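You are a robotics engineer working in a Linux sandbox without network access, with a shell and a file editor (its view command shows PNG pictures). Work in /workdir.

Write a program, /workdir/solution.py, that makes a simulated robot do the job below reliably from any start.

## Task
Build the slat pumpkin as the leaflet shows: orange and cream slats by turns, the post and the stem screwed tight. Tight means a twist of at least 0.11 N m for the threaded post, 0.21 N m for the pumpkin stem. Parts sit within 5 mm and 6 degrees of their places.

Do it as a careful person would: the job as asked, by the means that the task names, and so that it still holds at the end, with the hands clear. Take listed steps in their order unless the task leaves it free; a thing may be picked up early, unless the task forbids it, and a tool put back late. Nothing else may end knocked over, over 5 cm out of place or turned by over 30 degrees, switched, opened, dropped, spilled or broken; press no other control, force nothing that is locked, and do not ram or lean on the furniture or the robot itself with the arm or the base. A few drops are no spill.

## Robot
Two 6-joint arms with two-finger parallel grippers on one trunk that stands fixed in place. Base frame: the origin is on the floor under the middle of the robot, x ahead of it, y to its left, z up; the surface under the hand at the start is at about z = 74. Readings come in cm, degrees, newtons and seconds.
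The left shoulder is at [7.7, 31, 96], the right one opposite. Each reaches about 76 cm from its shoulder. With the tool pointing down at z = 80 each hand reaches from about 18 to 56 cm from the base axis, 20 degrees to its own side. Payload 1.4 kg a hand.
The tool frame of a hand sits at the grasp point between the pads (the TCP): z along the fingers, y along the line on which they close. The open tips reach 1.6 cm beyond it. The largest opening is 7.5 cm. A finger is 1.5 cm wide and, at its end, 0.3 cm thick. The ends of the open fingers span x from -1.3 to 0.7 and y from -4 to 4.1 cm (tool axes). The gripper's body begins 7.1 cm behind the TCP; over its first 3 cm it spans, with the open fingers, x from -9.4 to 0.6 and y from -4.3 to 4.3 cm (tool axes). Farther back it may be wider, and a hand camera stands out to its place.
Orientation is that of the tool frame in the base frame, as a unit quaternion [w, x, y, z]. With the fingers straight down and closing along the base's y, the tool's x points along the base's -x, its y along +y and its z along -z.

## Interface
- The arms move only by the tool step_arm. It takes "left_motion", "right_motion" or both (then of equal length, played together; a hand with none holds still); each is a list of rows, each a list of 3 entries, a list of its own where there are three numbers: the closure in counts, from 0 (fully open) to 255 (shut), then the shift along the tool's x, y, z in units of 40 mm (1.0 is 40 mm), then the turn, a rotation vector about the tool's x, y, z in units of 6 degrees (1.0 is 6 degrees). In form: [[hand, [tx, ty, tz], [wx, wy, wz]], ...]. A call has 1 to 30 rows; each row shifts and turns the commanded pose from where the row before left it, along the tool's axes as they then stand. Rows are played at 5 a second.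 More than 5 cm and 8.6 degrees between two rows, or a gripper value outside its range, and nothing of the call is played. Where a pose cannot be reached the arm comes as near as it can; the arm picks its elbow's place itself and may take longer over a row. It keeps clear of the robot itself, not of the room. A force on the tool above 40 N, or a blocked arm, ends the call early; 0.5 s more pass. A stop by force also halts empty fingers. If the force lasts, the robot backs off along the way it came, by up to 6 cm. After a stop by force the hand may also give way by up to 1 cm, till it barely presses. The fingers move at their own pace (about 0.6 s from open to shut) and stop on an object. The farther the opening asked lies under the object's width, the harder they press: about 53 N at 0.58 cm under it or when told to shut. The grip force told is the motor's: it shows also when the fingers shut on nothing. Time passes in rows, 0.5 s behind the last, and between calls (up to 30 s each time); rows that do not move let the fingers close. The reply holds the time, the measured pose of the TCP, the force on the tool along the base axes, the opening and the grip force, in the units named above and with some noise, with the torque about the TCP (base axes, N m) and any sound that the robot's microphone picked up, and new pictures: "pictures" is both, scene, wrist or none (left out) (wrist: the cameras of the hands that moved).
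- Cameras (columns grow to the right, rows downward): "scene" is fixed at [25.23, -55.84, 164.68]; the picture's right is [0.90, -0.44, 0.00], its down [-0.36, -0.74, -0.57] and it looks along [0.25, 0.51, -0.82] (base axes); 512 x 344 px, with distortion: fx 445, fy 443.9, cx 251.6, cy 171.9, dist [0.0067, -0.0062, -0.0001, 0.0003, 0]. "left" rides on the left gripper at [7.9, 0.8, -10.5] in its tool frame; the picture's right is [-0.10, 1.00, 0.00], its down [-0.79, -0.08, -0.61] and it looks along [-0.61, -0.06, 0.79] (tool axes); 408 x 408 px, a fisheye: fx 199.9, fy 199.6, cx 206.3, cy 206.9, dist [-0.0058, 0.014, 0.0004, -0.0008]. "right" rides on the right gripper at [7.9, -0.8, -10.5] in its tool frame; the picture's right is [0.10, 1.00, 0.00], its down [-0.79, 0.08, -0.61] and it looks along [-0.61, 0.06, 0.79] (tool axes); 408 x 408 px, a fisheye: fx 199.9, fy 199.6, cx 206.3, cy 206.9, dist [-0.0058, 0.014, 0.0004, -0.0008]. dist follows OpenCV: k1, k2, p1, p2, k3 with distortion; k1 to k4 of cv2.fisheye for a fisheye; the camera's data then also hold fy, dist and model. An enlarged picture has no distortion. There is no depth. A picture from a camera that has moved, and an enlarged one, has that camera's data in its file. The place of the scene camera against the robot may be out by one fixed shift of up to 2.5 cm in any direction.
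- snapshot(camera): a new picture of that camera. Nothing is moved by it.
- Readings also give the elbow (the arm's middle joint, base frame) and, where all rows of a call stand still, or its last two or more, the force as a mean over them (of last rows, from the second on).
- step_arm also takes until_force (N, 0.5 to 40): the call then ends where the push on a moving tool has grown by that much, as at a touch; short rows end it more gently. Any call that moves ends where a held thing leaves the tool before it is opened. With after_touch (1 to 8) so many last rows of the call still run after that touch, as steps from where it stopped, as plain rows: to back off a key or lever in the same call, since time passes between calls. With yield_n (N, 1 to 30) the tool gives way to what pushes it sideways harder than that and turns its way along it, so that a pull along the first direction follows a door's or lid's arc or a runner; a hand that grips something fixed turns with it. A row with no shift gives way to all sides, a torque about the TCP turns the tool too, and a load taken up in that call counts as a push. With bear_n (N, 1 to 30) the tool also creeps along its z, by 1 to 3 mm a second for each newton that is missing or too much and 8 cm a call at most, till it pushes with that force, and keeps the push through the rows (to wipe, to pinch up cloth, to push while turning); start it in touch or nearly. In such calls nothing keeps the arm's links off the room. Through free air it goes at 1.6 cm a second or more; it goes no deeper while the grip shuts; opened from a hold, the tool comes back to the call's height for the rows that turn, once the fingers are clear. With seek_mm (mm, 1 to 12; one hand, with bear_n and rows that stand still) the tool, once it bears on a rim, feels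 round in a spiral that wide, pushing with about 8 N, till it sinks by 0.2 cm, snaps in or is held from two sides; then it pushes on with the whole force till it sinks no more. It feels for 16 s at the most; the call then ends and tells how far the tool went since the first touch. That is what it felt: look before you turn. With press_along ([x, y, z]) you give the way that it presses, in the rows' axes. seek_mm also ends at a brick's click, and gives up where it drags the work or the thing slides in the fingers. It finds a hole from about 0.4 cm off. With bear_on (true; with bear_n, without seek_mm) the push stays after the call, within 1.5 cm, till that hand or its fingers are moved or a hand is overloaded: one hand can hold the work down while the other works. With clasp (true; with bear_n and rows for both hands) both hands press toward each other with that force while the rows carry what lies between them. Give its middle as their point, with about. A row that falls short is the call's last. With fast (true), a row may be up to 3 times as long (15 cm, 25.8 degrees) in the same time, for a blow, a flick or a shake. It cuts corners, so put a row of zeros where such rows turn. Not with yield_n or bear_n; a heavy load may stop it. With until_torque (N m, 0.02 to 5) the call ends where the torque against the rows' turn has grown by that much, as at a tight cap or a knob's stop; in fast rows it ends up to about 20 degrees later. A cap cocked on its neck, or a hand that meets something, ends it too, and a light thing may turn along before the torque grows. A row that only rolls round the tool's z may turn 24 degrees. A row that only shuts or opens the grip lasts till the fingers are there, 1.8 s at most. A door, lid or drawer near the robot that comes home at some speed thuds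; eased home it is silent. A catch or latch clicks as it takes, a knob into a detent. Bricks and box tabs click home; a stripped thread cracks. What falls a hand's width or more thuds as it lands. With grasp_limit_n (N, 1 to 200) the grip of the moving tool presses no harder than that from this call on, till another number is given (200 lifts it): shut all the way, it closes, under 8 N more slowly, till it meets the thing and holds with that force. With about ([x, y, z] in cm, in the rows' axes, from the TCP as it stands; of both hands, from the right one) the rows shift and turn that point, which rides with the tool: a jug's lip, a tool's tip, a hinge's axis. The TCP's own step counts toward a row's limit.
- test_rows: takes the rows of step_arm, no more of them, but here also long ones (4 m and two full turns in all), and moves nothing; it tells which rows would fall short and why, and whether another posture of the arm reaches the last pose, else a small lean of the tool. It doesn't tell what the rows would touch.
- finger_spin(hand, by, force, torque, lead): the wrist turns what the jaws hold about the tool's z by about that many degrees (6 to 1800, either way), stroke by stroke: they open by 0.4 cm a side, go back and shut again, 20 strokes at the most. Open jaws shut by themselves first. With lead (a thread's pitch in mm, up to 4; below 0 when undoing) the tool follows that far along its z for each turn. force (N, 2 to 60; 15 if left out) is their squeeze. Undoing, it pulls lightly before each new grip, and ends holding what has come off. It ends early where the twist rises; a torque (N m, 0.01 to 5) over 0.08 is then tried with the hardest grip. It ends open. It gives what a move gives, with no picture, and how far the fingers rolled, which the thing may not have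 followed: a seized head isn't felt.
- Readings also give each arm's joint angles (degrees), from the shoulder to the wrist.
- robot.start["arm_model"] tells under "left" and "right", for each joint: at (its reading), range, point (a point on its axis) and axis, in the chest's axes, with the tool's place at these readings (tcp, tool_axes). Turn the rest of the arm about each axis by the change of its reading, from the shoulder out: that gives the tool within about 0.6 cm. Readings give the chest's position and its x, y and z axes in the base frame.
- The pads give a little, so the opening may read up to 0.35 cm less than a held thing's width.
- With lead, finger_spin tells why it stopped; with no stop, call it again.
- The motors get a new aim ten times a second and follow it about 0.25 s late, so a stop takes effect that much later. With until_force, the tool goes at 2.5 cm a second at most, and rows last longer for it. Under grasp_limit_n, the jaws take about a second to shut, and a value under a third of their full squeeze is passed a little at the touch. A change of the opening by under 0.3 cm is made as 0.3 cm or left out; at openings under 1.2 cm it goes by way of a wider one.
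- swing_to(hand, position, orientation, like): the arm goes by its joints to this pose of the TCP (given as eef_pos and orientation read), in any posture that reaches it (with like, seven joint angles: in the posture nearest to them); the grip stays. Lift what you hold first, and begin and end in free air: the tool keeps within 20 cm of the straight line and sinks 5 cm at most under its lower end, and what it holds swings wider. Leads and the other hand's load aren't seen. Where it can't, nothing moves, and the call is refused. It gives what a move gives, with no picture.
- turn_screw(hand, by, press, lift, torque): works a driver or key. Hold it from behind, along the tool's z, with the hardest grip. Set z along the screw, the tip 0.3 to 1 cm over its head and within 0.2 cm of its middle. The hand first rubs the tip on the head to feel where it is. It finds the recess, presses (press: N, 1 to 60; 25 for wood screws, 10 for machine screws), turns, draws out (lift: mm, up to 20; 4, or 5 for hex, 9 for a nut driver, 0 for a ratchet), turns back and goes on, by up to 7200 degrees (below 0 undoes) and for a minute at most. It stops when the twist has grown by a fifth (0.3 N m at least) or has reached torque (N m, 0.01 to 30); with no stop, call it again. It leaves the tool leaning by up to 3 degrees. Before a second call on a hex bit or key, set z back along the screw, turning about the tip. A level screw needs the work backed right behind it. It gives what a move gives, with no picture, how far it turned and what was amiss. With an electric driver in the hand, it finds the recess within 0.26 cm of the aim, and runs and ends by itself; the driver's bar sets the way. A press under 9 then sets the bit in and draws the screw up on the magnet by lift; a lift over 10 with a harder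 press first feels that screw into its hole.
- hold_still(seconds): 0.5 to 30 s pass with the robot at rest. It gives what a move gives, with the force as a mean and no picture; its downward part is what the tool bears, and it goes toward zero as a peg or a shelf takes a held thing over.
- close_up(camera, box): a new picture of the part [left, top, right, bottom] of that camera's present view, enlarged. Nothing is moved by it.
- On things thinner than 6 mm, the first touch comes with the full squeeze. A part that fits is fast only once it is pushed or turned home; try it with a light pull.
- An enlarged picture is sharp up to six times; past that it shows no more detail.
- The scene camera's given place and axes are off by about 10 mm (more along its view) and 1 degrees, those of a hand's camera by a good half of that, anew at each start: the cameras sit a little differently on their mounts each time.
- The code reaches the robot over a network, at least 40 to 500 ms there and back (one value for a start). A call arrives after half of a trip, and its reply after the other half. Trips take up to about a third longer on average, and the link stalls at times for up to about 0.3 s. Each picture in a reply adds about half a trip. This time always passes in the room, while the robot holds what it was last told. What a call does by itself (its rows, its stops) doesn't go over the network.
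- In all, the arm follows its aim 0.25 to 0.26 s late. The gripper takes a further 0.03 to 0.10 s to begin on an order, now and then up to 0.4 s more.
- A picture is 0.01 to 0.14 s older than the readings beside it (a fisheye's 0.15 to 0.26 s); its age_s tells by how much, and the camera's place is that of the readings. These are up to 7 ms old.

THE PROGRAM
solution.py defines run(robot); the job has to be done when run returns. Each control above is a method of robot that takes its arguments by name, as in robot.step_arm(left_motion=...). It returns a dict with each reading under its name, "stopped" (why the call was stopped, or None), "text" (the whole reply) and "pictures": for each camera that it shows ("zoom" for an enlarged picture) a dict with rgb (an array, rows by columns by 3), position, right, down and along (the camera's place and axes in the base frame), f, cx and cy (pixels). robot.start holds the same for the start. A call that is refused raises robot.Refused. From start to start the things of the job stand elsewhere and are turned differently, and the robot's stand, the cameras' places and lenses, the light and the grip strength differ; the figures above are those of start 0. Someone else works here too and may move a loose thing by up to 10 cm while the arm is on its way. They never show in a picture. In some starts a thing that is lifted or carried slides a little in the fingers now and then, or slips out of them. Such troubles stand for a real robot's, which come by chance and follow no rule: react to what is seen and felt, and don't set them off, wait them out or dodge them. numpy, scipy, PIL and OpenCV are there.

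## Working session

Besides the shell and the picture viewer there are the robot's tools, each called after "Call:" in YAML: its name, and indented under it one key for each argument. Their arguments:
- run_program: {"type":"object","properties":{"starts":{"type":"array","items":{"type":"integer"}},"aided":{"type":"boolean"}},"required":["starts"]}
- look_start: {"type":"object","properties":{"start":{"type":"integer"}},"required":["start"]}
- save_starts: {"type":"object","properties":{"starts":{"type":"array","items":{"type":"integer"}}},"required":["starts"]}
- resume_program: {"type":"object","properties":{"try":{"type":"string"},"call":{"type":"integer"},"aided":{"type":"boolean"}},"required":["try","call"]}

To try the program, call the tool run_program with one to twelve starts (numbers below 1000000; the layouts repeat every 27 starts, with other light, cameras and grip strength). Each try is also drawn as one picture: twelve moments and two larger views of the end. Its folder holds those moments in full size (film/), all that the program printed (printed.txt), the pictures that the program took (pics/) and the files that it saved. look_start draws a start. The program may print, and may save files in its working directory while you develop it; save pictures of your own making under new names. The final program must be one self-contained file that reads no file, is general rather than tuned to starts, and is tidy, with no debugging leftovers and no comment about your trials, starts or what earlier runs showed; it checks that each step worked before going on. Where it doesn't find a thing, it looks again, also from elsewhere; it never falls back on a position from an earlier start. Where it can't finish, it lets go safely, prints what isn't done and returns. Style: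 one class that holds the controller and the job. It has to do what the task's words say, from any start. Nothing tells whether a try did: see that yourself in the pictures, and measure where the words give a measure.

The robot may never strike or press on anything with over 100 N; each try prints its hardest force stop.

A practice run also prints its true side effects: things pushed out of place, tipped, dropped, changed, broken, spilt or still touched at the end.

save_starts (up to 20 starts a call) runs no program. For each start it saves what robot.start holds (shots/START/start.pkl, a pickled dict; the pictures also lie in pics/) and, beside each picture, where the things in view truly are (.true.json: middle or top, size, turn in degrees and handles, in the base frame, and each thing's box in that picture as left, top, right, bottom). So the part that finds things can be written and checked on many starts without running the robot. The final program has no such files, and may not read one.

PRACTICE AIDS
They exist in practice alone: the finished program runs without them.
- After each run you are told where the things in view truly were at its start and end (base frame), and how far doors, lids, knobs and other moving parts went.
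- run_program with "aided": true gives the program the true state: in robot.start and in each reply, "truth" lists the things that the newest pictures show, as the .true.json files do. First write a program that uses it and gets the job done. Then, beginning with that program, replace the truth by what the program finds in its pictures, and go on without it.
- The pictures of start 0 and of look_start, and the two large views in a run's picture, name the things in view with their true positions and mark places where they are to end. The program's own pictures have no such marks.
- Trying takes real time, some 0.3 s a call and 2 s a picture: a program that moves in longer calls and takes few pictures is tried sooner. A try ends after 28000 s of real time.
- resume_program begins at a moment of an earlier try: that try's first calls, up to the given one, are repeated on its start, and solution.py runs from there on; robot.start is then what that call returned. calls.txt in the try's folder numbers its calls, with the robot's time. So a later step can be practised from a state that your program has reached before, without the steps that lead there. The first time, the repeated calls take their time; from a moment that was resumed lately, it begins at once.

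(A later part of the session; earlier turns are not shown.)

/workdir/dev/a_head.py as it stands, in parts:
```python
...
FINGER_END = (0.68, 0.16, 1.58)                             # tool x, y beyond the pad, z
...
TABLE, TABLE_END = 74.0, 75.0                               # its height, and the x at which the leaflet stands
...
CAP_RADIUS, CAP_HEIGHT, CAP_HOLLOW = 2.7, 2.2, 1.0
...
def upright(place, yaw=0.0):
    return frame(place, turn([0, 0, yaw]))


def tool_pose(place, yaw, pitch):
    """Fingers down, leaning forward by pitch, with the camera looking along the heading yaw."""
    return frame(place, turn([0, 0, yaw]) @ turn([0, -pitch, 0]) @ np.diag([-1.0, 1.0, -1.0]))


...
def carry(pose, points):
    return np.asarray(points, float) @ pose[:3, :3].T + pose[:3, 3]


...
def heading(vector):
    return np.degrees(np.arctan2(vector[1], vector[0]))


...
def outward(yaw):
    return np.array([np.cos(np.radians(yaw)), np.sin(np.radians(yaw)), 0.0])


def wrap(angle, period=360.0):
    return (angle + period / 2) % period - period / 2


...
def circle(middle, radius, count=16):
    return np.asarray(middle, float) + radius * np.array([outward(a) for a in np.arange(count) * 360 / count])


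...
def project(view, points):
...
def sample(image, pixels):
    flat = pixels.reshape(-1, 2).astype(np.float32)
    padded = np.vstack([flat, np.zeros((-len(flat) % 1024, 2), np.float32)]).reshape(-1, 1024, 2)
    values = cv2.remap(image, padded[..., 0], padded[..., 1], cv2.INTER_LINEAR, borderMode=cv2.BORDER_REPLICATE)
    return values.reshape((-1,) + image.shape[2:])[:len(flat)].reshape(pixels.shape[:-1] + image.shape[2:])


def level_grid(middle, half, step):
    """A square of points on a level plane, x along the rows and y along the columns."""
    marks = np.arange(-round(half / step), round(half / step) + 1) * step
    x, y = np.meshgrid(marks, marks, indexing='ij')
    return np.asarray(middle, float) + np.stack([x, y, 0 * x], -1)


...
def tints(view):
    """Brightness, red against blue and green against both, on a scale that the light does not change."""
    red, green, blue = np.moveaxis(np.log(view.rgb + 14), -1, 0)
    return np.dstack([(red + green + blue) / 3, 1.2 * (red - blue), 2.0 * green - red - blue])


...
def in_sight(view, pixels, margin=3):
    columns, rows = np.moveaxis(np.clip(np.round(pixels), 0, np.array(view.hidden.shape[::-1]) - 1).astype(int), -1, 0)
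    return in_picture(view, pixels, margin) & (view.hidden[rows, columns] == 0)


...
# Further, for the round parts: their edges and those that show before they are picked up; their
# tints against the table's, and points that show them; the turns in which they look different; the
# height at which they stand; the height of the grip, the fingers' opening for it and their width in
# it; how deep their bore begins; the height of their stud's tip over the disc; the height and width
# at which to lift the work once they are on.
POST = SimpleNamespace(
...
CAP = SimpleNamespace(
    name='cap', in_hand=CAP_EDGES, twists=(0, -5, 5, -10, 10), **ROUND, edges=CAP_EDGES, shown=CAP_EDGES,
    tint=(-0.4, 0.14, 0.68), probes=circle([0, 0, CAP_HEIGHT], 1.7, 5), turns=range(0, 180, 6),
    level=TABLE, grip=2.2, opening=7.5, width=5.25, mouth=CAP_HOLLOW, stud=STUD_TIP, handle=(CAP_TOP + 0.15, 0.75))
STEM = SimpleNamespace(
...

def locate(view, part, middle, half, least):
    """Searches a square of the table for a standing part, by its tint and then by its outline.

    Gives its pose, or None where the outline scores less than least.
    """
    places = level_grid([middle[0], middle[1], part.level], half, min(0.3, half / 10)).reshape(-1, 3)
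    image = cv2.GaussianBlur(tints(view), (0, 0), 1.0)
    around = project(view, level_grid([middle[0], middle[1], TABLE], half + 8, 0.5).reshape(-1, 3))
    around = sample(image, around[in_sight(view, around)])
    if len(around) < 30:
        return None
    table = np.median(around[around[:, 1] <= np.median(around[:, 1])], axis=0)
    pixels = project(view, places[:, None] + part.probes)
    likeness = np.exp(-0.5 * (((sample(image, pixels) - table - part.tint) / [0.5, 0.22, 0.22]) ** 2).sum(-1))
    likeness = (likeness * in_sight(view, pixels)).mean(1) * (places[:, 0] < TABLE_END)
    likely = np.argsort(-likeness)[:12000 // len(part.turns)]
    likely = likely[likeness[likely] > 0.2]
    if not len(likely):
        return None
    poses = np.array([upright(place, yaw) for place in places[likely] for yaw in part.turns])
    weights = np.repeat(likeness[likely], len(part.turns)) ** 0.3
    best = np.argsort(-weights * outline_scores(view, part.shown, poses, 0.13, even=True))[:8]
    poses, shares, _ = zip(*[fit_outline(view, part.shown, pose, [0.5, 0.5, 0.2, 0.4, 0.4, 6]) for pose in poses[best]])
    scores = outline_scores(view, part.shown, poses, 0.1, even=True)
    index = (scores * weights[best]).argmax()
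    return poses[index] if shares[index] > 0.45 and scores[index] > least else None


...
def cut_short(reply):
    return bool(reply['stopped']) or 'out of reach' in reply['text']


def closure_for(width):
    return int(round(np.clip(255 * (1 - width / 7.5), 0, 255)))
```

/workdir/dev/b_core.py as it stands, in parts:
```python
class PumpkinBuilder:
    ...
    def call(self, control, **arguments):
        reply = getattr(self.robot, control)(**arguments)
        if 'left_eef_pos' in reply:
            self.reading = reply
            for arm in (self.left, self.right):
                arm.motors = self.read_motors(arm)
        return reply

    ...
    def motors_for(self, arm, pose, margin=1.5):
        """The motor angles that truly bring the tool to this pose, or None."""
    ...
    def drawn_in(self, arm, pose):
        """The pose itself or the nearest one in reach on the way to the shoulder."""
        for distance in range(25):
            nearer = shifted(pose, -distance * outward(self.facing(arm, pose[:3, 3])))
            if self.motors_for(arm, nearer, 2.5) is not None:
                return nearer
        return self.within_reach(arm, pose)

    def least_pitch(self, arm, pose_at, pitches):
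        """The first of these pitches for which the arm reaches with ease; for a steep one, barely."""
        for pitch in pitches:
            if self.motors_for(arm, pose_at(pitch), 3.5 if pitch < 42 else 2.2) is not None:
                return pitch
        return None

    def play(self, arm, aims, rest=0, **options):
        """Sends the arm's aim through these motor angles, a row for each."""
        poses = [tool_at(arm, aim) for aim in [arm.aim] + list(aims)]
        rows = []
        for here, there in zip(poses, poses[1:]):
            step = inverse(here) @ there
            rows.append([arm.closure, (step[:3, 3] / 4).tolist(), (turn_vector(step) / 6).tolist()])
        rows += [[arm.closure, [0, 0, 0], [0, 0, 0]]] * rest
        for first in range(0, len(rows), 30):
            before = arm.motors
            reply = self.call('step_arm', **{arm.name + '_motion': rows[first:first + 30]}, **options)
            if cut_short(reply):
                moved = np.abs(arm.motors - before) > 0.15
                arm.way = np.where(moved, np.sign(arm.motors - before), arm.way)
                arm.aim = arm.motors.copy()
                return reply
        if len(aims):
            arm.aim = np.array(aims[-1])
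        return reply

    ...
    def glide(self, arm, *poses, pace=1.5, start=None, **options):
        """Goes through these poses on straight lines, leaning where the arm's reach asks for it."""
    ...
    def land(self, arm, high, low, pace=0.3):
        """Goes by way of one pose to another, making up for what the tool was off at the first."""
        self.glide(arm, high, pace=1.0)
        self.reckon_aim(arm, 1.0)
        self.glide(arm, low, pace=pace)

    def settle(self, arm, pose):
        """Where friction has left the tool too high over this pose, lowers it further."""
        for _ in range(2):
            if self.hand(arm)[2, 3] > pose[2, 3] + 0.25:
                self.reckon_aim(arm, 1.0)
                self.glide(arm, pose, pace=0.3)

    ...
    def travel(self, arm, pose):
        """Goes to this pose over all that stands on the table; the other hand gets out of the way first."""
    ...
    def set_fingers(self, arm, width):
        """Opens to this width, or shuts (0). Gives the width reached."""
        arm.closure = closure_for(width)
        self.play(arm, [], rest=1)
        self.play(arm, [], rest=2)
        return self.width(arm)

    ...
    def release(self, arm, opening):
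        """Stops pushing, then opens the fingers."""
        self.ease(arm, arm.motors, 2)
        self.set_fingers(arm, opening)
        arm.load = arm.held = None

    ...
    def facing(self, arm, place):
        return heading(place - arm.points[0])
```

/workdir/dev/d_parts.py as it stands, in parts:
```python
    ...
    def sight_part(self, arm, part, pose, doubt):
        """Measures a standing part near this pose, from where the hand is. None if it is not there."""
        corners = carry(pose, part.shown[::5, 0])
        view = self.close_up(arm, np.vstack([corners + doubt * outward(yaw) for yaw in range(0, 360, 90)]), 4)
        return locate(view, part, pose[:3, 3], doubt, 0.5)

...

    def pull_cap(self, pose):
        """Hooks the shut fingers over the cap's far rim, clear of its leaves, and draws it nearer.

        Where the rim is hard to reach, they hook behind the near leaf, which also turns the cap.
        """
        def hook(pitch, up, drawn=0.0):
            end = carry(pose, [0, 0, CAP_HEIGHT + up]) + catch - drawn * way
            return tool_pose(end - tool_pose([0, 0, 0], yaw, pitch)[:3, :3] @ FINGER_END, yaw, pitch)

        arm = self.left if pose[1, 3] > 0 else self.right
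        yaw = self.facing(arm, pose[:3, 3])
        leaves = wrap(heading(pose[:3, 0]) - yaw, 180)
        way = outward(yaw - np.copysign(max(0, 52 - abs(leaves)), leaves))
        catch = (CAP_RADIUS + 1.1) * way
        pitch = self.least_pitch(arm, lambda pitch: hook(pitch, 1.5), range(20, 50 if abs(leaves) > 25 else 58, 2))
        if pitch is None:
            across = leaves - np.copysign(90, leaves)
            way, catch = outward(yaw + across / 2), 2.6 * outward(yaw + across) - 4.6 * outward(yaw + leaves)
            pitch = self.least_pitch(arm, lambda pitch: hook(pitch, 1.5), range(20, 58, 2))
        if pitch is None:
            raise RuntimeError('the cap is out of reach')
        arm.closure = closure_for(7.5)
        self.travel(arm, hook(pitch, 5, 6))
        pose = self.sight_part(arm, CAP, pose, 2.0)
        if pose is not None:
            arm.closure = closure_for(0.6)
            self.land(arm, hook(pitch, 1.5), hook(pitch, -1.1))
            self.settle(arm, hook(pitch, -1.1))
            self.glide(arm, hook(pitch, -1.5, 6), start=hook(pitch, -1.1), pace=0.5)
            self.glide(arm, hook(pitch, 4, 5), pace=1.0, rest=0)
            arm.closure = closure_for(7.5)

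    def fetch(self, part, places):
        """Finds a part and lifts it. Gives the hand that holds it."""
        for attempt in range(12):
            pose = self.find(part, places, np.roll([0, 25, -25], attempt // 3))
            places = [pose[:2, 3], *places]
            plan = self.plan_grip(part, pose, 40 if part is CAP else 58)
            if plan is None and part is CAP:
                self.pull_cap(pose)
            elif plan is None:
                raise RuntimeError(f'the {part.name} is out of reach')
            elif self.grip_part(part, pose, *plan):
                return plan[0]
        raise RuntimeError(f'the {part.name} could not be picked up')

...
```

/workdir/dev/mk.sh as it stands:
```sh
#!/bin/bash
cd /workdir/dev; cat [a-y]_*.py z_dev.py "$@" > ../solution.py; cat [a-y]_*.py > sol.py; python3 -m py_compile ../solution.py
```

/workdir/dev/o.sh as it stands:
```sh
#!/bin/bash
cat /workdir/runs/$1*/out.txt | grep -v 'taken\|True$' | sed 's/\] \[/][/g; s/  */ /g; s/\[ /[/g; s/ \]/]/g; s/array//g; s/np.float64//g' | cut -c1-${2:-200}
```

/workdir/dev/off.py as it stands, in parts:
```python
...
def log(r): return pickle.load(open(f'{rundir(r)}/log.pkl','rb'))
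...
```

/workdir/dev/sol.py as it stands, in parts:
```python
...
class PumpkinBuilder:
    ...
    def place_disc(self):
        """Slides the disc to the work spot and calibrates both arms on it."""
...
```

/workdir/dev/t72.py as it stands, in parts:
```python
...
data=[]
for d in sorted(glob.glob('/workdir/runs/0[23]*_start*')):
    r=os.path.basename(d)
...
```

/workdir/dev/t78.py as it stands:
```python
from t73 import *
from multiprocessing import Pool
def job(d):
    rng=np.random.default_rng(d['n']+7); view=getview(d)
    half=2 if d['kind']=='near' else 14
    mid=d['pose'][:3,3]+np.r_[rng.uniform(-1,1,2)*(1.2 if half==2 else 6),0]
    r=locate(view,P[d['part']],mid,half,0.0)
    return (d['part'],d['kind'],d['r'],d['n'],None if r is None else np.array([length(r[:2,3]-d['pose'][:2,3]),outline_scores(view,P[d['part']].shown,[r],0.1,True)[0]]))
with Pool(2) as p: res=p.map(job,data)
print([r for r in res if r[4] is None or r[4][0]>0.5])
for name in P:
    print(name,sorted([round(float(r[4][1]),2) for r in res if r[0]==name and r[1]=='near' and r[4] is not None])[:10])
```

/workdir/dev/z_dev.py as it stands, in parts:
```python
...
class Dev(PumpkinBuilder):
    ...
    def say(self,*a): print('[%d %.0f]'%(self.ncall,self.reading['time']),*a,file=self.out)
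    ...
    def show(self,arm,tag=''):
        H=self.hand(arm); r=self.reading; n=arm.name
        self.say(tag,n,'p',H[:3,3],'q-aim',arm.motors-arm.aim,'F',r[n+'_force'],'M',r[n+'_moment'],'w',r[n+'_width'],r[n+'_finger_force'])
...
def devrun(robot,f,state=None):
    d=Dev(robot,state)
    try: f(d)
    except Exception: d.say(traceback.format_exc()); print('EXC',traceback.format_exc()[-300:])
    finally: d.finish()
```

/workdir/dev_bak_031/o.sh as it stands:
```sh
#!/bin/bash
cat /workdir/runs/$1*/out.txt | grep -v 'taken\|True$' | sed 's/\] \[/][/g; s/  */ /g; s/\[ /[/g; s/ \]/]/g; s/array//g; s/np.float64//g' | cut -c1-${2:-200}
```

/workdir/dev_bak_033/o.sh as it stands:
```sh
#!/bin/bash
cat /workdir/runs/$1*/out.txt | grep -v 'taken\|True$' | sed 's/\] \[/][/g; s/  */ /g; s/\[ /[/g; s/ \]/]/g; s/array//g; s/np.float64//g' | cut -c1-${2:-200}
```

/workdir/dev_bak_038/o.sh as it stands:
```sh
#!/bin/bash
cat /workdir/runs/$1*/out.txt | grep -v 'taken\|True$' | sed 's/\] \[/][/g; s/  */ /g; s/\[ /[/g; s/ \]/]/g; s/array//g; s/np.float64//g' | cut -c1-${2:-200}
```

View /workdir/m1.png

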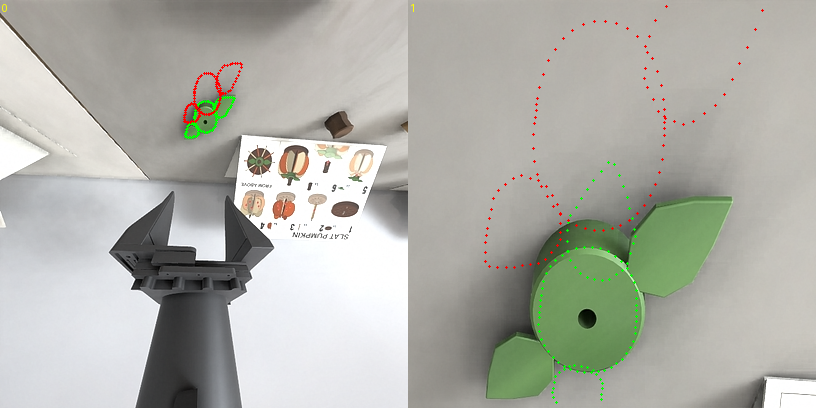

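```bash
cd /workdir/dev; python3 - <<'E'
from off import *
L={e['n']:e for e in log('041_start60')}
for n in (683,686,693,694,701):
    p=list(L[n]['pics'].values())[0]; print(n,p['position'],L[n]['arms']['right']['camera'][:3,3],p.get('age_s'))
for n in (690,691,692,695): print(n,L[n]['reply']['right_eef_pos'],L[n]['reply']['right_joint angles'],np.array([r[1]+r[2] for r in L[n]['kw']['right_motion']])[[0,1,-1]].round(2).tolist())
E
grep -h 'out of reach' ../runs/03[7-9]*/out.txt | cut -c1-210
```

```text
683 [ 33.18 -27.38 108.9 ] [ 33.69 -27.22 108.64] 0.249
686 [ 55.89 -35.45  83.74] [ 56.3  -35.13  83.22] 0.221
693 [ 51.75 -35.03 103.06] [ 52.41 -34.5  102.52] 0.248
694 [ 51.05 -34.98 100.99] [ 52.41 -34.5  102.52] 0.246
701 [ 26.74 -34.19 108.86] [ 27.35 -33.73 108.59] 0.233
690 [68.83, -35.2, 79.56] [-5.2, 61.2, 0.0, 64.9, 7.0, 88.4, 0.2] [[-0.38, 0.16, -0.07, 0.09, -0.1, 0.06], [-0.2, -0.0, -0.12, 0.01, 0.02, 0.01], [-0.2, -0.0, -0.13, 0.01, 0.02, 0.01]]
691 [66.91, -35.03, 98.41] [-5.2, 56.5, 0.0, 27.9, 52.2, 88.1, -0.3] [[0.73, -0.06, -0.17, -0.17, 0.99, -0.05], [-0.63, 0.02, -0.48, 0.0, -0.22, -0.01], [-0.18, 0.01, -0.23, 0.0, 0.0, -0.0]]
692 [64.58, -35.04, 99.85] [-5.4, 58.3, 0.0, 18.8, 63.6, 88.2, -0.5] [[0.43, -0.08, -0.6, 0.18, 1.17, -0.04], [0.38, -0.03, -0.74, 0.02, 0.62, 0.02], [0.0, 0.0, 0.0, 0.0, 0.0, 0.0]]
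695 [44.54, -25.17, 103.28] [6.6, 12.3, 0.0, 79.9, 61.9, 88.5, -0.7] [[-0.02, 0.43, -0.58, -0.13, 0.01, -0.27], [0.19, 0.34, -0.45, -0.14, 0.2, -0.18], [0.0, 0.0, 0.0, 0.0, 0.0, 0.0]]
[24 46]    > right hand out of reach, approached as far as the arm can: row 29 (row 29: the arm would meet the robot's body; short by 0.9 cm and 0.0 degrees)
```

```bash
cd /workdir/dev; python3 - <<'E'
s=open('d_parts.py').read()
old=s[s.index("    def pull_cap"):s.index("    def fetch")]
new='''    def pull_cap(self, pose):
        """Draws the cap nearer with the shut fingers hooked over its far rim, clear of its leaves.

        Where the rim is hard to reach, they turn the near leaf toward the arm or, if it points there, pinch it.
        """
        def hook(pitch, up, drawn=0.0):
            end = carry(pose, [0, 0, CAP_HEIGHT + up]) + catch - drawn * outward(way)
            return tool_pose(end - tool_pose([0, 0, 0], yaw, pitch)[:3, :3] @ FINGER_END, yaw, pitch)

        arm = self.left if pose[1, 3] > 0 else self.right
        yaw = self.facing(arm, pose[:3, 3])
        leaves = wrap(heading(pose[:3, 0]) - yaw, 180)
        way, pinching = yaw - np.copysign(max(0, 52 - abs(leaves)), leaves), False
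        catch = (CAP_RADIUS + 1.1) * outward(way)
        pitch = self.least_pitch(arm, lambda pitch: hook(pitch, 1.5), range(20, 48, 2))
        if pitch is None:
            catch, pinching = -4.7 * outward(yaw + leaves), abs(leaves) < 36
            if pinching:
                way, yaw = yaw, yaw + 0.6 * leaves
            else:
                across = yaw + leaves - np.copysign(90, leaves)
                way, catch = (yaw + across) / 2, catch + 2.6 * outward(across)
            pitch = self.least_pitch(arm, lambda pitch: hook(pitch, 1.5), range(20, 58, 2))
        if pitch is None:
            raise RuntimeError('the cap is out of reach')
        arm.closure = closure_for(7.5)
        self.travel(arm, hook(pitch, 5, 2 if pinching else 6))
        pose = self.sight_part(arm, CAP, pose, 2.0)
        if pose is not None:
            arm.closure = closure_for(6.0 if pinching else 0.6)
            self.land(arm, hook(pitch, 1.5), hook(pitch, -1.1))
            self.settle(arm, hook(pitch, -1.1))
            if pinching:
                self.set_fingers(arm, 0)
            self.glide(arm, hook(pitch, -1.4, 6.5), start=hook(pitch, -1.1), pace=0.5)
            if pinching:
                self.release(arm, 6.0)
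            self.glide(arm, hook(pitch, 4, 5.5), pace=1.0, rest=0)
            arm.closure = closure_for(7.5)

'''
s=s.replace(old,new); open('d_parts.py','w').write(s)

s=open('b_core.py').read()
s=s.replace('''            if cut_short(reply):
                moved =''','''            if cut_short(reply):
                self.call('hold_still', seconds=1.5)
                moved =''').replace("self.motors_for(arm, nearer, 2.5)","self.motors_for(arm, nearer, 3.2)")
open('b_core.py','w').write(s)

s=open('a_head.py').read()
old=s[s.index("def locate"):s.index("    best = np.argsort(-weights")]
new='''def locate(view, part, middle, half, least):
    """Searches a square of the table for a standing part, by its tint and then by its outline.

    Gives its pose, or None where the outline scores less than least.
    """
    def likeness(points):
        pixels = project(view, points)
        match = np.exp(-0.5 * (((sample(image, pixels) - table - part.tint) / [0.5, 0.22, 0.22]) ** 2).sum(-1))
        return (match * in_sight(view, pixels)).mean(1)

    places = level_grid([middle[0], middle[1], part.level], half, min(0.3, half / 10)).reshape(-1, 3)
    image = cv2.GaussianBlur(tints(view), (0, 0), 1.0)
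    around = project(view, level_grid([middle[0], middle[1], TABLE], half + 8, 0.5).reshape(-1, 3))
    around = sample(image, around[in_sight(view, around)])
    if len(around) < 30:
        return None
    table = np.median(around[around[:, 1] <= np.median(around[:, 1])], axis=0)
    alike = likeness(places[:, None] + part.probes[:3]) * (places[:, 0] < TABLE_END)
    likely = np.argsort(-alike)[:12000 // len(part.turns)]
    poses = np.array([upright(place, yaw) for place in places[likely[alike[likely] > 0.2]] for yaw in part.turns])
    if not len(poses):
        return None
    weights = likeness(np.array([carry(pose, part.probes) for pose in poses])) ** 0.4
'''
s=s.replace(old,new)
s=s.replace('''    tint=(-0.4, 0.14, 0.68), probes=circle([0, 0, CAP_HEIGHT], 1.7, 5), turns=range(0, 180, 6),
''','''    tint=(-0.4, 0.14, 0.68), turns=range(0, 180, 6),
    probes=[*circle([0, 0, CAP_HEIGHT], 1.7, 3), *[(x, 0, CAP_HEIGHT - 0.1) for x in (-5.5, -4.7, -4, 4, 4.7, 5.5)]],
''')
s=s.replace('''# tints against the table's, and points that show them; the turns in which they look different; the
# height at which they stand; the height of the grip, the fingers' opening for it and their width in
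# it; how deep their bore begins; the height of their stud's tip over the disc; the height and width
# at which to lift the work once they are on.''','''# tints against the table's, and points that show them (the first three at any turn); the turns in
# which they look different; the height at which they stand; the height of the grip, the fingers'
# opening for it and their width in it; how deep their bore begins; the height of their stud's tip
# over the disc; the height and width at which to lift the work once they are on.''')
open('a_head.py','w').write(s)
E
cat > e29.py <<'E'
def job(d):
    d.place_disc(); d.say('STEP cap')
    arm = d.fetch(CAP, [(62, -22), (62, -3), (56, -36), (62, 16), (46, -20), (46, 2)]); d.show(arm); print('ok')
def run(robot): devrun(robot,job)
E
./mk.sh e29.py; sed -i "s/0\[23\]\*_start\*/0[234]*_start*/" t72.py; python3 t72.py | tail -1; sed -i "s/outline_scores(view,P\[d\['part'\]\].shown,\[r\],0.1,True)\[0\]\]/outline_scores(view,P[d['part']].shown,[r],0.1,True)[0],abs(wrap(heading(r[:3,0])-heading(d['pose'][:3,0]),180))*(d['part']=='cap')]/; s/r\[4\]\[0\]>0.5\]/r[4][0]>0.8 or r[4][2]>5]/" t78.py; time python3 t78.py | sed 's/), (/\n/g'
```

```text
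374
[('stem', 'near', '037_start38', 663, None
'post', 'near', '038_start52', 90, None
'cap', 'far', '039_start60', 693, array([1.37, 0.73, 0.48])
'cap', 'near', '041_start60', 694, None
'cap', 'far', '041_start60', 693, array([2.89, 0.51, 5.74])
'cap', 'near', '042_start40', 719, array([ 0.06,  0.68, 75.86]))]
post [0.58, 0.63, 0.64, 0.64, 0.65, 0.66, 0.66, 0.66, 0.66, 0.66]
cap [0.65, 0.67, 0.67, 0.67, 0.67, 0.67, 0.68, 0.68, 0.68, 0.68]
stem [0.7, 0.73, 0.82, 0.83, 0.88, 0.88, 0.91, 0.92, 0.92, 0.92]
real	2m46.854s
user	5m7.681s
sys	0m10.322s
```

Call:
run_program:
  starts: [67,94]
  aided: true

```text
start 67: the program ran to its end; ended at 191 s after 101 calls; force stops 0; side effects: pk crown is still touched; picture: runs/043_start67/film.png
truly, at the start (base frame, cm): slotted disc middle [50.9, -5.5, 75.8], turned -77.0 degrees; orange pumpkin slat middle [50.5, 28.7, 81.7], turned 0.0 degrees; cream pumpkin slat middle [50.5, 24.6, 81.7], turned 0.0 degrees; orange pumpkin slat middle [50.5, -26.4, 81.7], turned 0.0 degrees; cream pumpkin slat middle [50.5, 16.4, 81.7], turned 0.0 degrees; orange pumpkin slat middle [50.5, 20.5, 81.7], turned 0.0 degrees; cream pumpkin slat middle [50.5, -22.3, 81.7], turned 0.0 degrees; orange pumpkin slat middle [50.5, 12.3, 81.7], turned 0.0 degrees; cream pumpkin slat middle [50.5, -38.7, 81.7], turned 0.0 degrees; orange pumpkin slat middle [50.5, -34.6, 81.7], turned 0.0 degrees; cream pumpkin slat middle [50.5, -30.5, 81.7], turned 0.0 degrees; leaf cap middle [67.6, -6.2, 75.1], turned -89.0 degrees; threaded post middle [62.5, 15.0, 82.2], turned -90.0 degrees; pumpkin stem middle [65.1, 4.7, 76.4], turned -45.0 degrees; bow tie joiner middle [45.5, 41.9, 75.6], turned -90.0 degrees; bow tie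 joiner middle [45.5, 48.3, 75.6], turned -90.0 degrees
truly, at the end (base frame, cm): slotted disc middle [29.7, -0.5, 75.8], turned -77.0 degrees; orange pumpkin slat middle [50.5, 28.7, 81.7], turned 0.0 degrees; cream pumpkin slat middle [50.5, 24.6, 81.7], turned 0.0 degrees; orange pumpkin slat middle [50.5, -26.4, 81.7], turned 0.0 degrees; cream pumpkin slat middle [50.5, 16.4, 81.7], turned 0.0 degrees; orange pumpkin slat middle [50.5, 20.5, 81.7], turned 0.0 degrees; cream pumpkin slat middle [50.5, -23.0, 81.7], turned 0.0 degrees; orange pumpkin slat middle [50.5, 12.3, 81.7], turned 0.0 degrees; cream pumpkin slat middle [50.5, -38.7, 81.7], turned 0.0 degrees; orange pumpkin slat middle [50.5, -34.6, 81.7], turned 0.0 degrees; cream pumpkin slat middle [50.5, -30.5, 81.7], turned 0.0 degrees; leaf cap middle [62.8, -6.5, 77.3], turned -124.0 degrees; threaded post middle [62.5, 15.0, 82.2], turned -90.0 degrees; pumpkin stem middle [65.1, 4.7, 76.4], turned -45.0 degrees; leaflet middle [83.4, -5.0, 87.3], turned -90.0 degrees; bow tie joiner middle [45.5, 41.9, 75.6], turned -90.0 degrees
ok

start 94: the program ran to its end; ended at 302 s after 152 calls; force stops 0; side effects: pk post is still touched; picture: runs/043_start94/film.png
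truly, at the start (base frame, cm): slotted disc middle [50.9, -5.5, 75.8], turned -77.0 degrees; orange pumpkin slat middle [50.5, 28.7, 81.7], turned 0.0 degrees; cream pumpkin slat middle [50.5, 24.6, 81.7], turned 0.0 degrees; orange pumpkin slat middle [50.5, -26.4, 81.7], turned 0.0 degrees; cream pumpkin slat middle [50.5, 16.4, 81.7], turned 0.0 degrees; orange pumpkin slat middle [50.5, 20.5, 81.7], turned 0.0 degrees; cream pumpkin slat middle [50.5, -22.3, 81.7], turned 0.0 degrees; orange pumpkin slat middle [50.5, 12.3, 81.7], turned 0.0 degrees; cream pumpkin slat middle [50.5, -38.7, 81.7], turned 0.0 degrees; orange pumpkin slat middle [50.5, -34.6, 81.7], turned 0.0 degrees; cream pumpkin slat middle [50.5, -30.5, 81.7], turned 0.0 degrees; leaf cap middle [67.6, -6.2, 75.1], turned -89.0 degrees; threaded post middle [62.5, 15.0, 82.2], turned -90.0 degrees; pumpkin stem middle [65.1, 4.7, 76.4], turned -45.0 degrees; bow tie joiner middle [45.5, 41.9, 75.6], turned -90.0 degrees; bow tie joiner middle [45.5, 48.3, 75.6], turned -90.0 degrees
truly, at the end (base frame, cm): slotted disc middle [29.6, 0.2, 75.8], turned -77.0 degrees; orange pumpkin slat middle [50.5, 28.7, 81.7], turned 0.0 degrees; cream pumpkin slat middle [50.5, 24.6, 81.7], turned 0.0 degrees; orange pumpkin slat middle [50.5, -26.4, 81.7], turned 0.0 degrees; cream pumpkin slat middle [50.5, 17.0, 81.8], turned 0.0 degrees; orange pumpkin slat middle [50.5, 20.5, 81.7], turned 0.0 degrees; cream pumpkin slat middle [50.5, -22.3, 81.7], turned 0.0 degrees; orange pumpkin slat middle [50.5, 11.6, 81.7], turned 0.0 degrees; cream pumpkin slat middle [50.5, -38.7, 81.7], turned 0.0 degrees; orange pumpkin slat middle [50.5, -34.6, 81.7], turned 0.0 degrees; cream pumpkin slat middle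 [50.5, -30.5, 81.7], turned 0.0 degrees; leaf cap middle [70.2, 1.0, 75.1], turned -60.0 degrees; threaded post middle [62.5, 14.9, 82.3], turned -95.0 degrees; pumpkin stem middle [65.0, 4.7, 76.4], turned -45.0 degrees; leaflet middle [83.4, -5.0, 87.3], turned -90.0 degrees; retaining clip middle [52.1, 41.9, 75.7], turned -90.0 degrees
EXC  "solution.py", line 1811, in job
    arm = d.fetch(CAP, [(62, -22), (62, -3), (56, -36), (62, 16), (46, -20), (46, 2)]); d.show(arm); print('ok')
  File "solution.py", line 1320, in fetch
    raise RuntimeError(f'the {part.name} could not be picked up')
RuntimeError: the cap could not be picked up
```

```bash
cd /workdir/dev; for s in 67 94; do ./o.sh 043_start$s 120 | awk '/STEP cap/{f=1} f' | cut -d' ' -f1,3-; done
```

```text
[60 STEP cap
[65 part cap (([67.69, -6.82, 73.74]), ([-0.02, 0.42, 90.29]))
[65 PULL [67.69 -6.82 73.74] 90
[68 part cap (([67.69, -6.4 , 73.88]), ([-0.07, 0.09, 90.09]))
[70 settle [0.06 0.09 0.2][0.06 0.09 0.2] pitch 44
[76 part cap (([68.42, -5.74, 73.82]), ([-0.03, 0.34, 52.44]))
[76 PULL [68.42 -5.74 73.82] 52
[79 part cap (([68.4 , -5.47, 73.89]), ([-0.38, -0.02, 52.35]))
[81 settle [-0.22 -0.13 -0.31][-0.22 -0.13 -0.31] pitch 38
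[92 part cap (([63.27, -6.9 , 73.83]), ([0.03, 0.31, 55.68]))
[95 part cap (([63.22, -6.62, 73.85]), ([-0.03, 0.05, 55.63]))
[98 settle [0.03 -0.01 0.05][0.03 -0.01 0.05] pitch 36
[101 GRIP cap right 47 36 5.21 [0.05 0. 0.]
[101 right p [62.89 -6.71 78.43] q-aim [0.05 2.04 0.19 -0.15 0.21 0.1] F [1.7, 1.1, -4.5] M [0.02, -0.06, -0.11] w 
[61 STEP cap
[66 part cap (([67.6 , -6.86, 73.64]), ([-0.05, 0.53, 90.27]))
[66 PULL [67.6 -6.86 73.64] 90
[69 part cap None
[73 part cap (([69.68, 0.93, 73.8]), ([-0.13, 0.37, 84.66]))
[73 PULL [69.68 0.93 73.8] 85
[77 part cap None
[81 part cap (([69.71, 2.16, 73.6]), ([0.47, -0.09, 85.17]))
[81 PULL [69.71 2.16 73.6] 85
[84 part cap (([69.64, 1.8 , 73.52]), ([0.32, 0.03, 85.84]))
[87 settle [-0.38 0.16 0.39][-0.41 -0.02 -0.26] pitch 56
[93 part cap (([70.21, 1.66, 73.41]), ([0.77, -0.32, 120.2]))
[93 PULL [70.21 1.66 73.41] 120
[96 part cap None
[100 part cap (([70.13, 1.6 , 73.41]), ([0.76, -0.39, 120.1]))
[100 PULL [70.13 1.6 73.41] 120
[103 part cap None
[107 part cap (([70.15, 1.63, 73.41]), ([0.82, -0.43, 120.18]))
[107 PULL [70.15 1.63 73.41] 120
[110 part cap None
[114 part cap (([70.31, 1.72, 73.7]), ([0.39, -0.22, 120.21]))
[114 PULL [70.31 1.72 73.7] 120
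[117 part cap None
[121 part cap (([70.34, 1.68, 73.71]), ([0.29, -0.23, 120.12]))
[121 PULL [70.34 1.68 73.71] 120
[124 part cap None
[128 part cap (([70.34, 1.67, 73.66]), ([0.39, -0.18, 120.14]))
[128 PULL [70.34 1.67 73.66] 120
[131 part cap None
[135 part cap (([70.24, 1.76, 73.55]), ([0.63, -0.31, 120.3]))
[135 PULL [70.24 1.76 73.55] 120
[138 part cap None
[142 part cap (([70.3 , 1.74, 73.57]), ([0.59, -0.28, 120.21]))
[142 PULL [70.3 1.74 73.57] 120
[145 part cap None
[149 part cap (([70.26, 1.72, 73.64]), ([0.56, -0.24, 120.22]))
[149 PULL [70.26 1.72 73.64] 120
[152 part cap None
[152 Traceback (most recent call last):
 "solution.py", line 1806, in devrun
 f(d)

 "solution.py", line 1811, in job
 = d.fetch(CAP, [(62, -22), (62, -3), (56, -36), (62, 16), (46, -20), (46, 2)]); d.show(arm); print('ok')
 "solution.py", line 1320, in fetch
 RuntimeError(f'the {part.name} could not be picked up')
RuntimeError: cap could not be picked up
```

```bash
cd /workdir/dev; ls; wc -l a_head.py b_core.py c_disc.py d_parts.py e_slats.py f_job.py z_dev.py; cat mk.sh fin.sh o.sh; cat t63.py
```

```text
005_start24.pkl
005_start6.pkl
a_head.py
a_head_new.txt
b_core.py
base.py
c_disc.py
chk.pkl
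d_parts.py
e0.py
e1.py
e10.py
e11.py
e12.py
e13.py
e14.py
e15.py
e16.py
e17.py
e18.py
e19.py
e2.py
e20.py
e21.py
e22.py
e23.py
e24.py
e25.py
e26.py
e27.py
e28.py
e29.py
e3.py
e4.py
e5.py
e6.py
e7.py
e8.py
e9.py
e_slats.py
f_job.py
fin.sh
final.py
held.pkl
held2.pkl
loc.pkl
mk.sh
nominal.pkl
o.sh
off.py
p_prep.txt
sh.sh
sol.py
sol_old.py
t1.py
t10.py
t11.py
t12.py
t13.py
t14.py
t15.py
t16.py
t17.py
t18.py
t19.py
t2.py
t20.py
t21.py
t22.py
t23.py
t24.py
t25.py
t26.py
t27.py
t28.py
t29.py
t3.py
t30.py
t31.py
t4.py
t40.py
t41.py
t42.py
t43.py
t44.py
t45.py
t46.py
t47.py
t48.py
t49.py
t5.py
t50.py
t51.py
t52.py
t53.py
t54.py
t55.py
t56.py
t57.py
t58.py
t59.py
t6.py
t60.py
t61.py
t62.py
t63.py
t64.py
t65.py
t66.py
t67.py
t68.py
t69.py
t7.py
t70.py
t71.py
t72.py
t73.py
t74.py
t75.py
t76.py
t77.py
t78.py
t79.py
t8.py
t80.py
t81.py
t82.py
t83.py
t84.py
t85.py
t86.py
t87.py
t88.py
t89.py
t9.py
t90.py
t91.py
t92.py
t93.py
t94.py
vis.py
z_dev.py
  589 a_head.py
  373 b_core.py
  242 c_disc.py
  266 d_parts.py
  187 e_slats.py
   35 f_job.py
  116 z_dev.py
 1808 total
#!/bin/bash
cd /workdir/dev; cat [a-y]_*.py z_dev.py "$@" > ../solution.py; cat [a-y]_*.py > sol.py; python3 -m py_compile ../solution.py
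#!/bin/bash
cd /workdir/dev; (cat [a-y]_*.py; printf '\n\ndef run(robot):\n    PumpkinBuilder(robot).build()\n') > final.py; cp final.py ../solution.py; python3 -m py_compile ../solution.py; awk 'length>120' final.py
#!/bin/bash
cat /workdir/runs/$1*/out.txt | grep -v 'taken\|True$' | sed 's/\] \[/][/g; s/  */ /g; s/\[ /[/g; s/ \]/]/g; s/array//g; s/np.float64//g' | cut -c1-${2:-200}
from off import *
import sys
ims=[];lab=[]
for a in sys.argv[1:]:
    r,ns=a.split(':'); L={e['n']:e for e in log(r)}
    for n in map(int,ns.split(',')):
        e=L[n]; v=pic(e); im=np.clip(v.rgb*1.15,0,255).astype(np.uint8)
        if 'fit' in e and e['fit'][1] is not None:
            k,p=e['fit']; overlay(v,np.vstack([slot_edges(range(10)),DISC_EDGES]) if isinstance(k,str) else k,p,im=im)
        if 'fit2' in e:
            E,P=e['fit2']; hand=e['arms'][e['kw']['camera']]['hand']
            if 'held0' in e: overlay(v,E,hand@e['held0'],(255,0,0),im)
            overlay(v,E,P,(0,255,255),im)
        ims.append(im); lab.append(f'{r[4:]} {n}')
mont(ims,cols=3,labels=lab)
```

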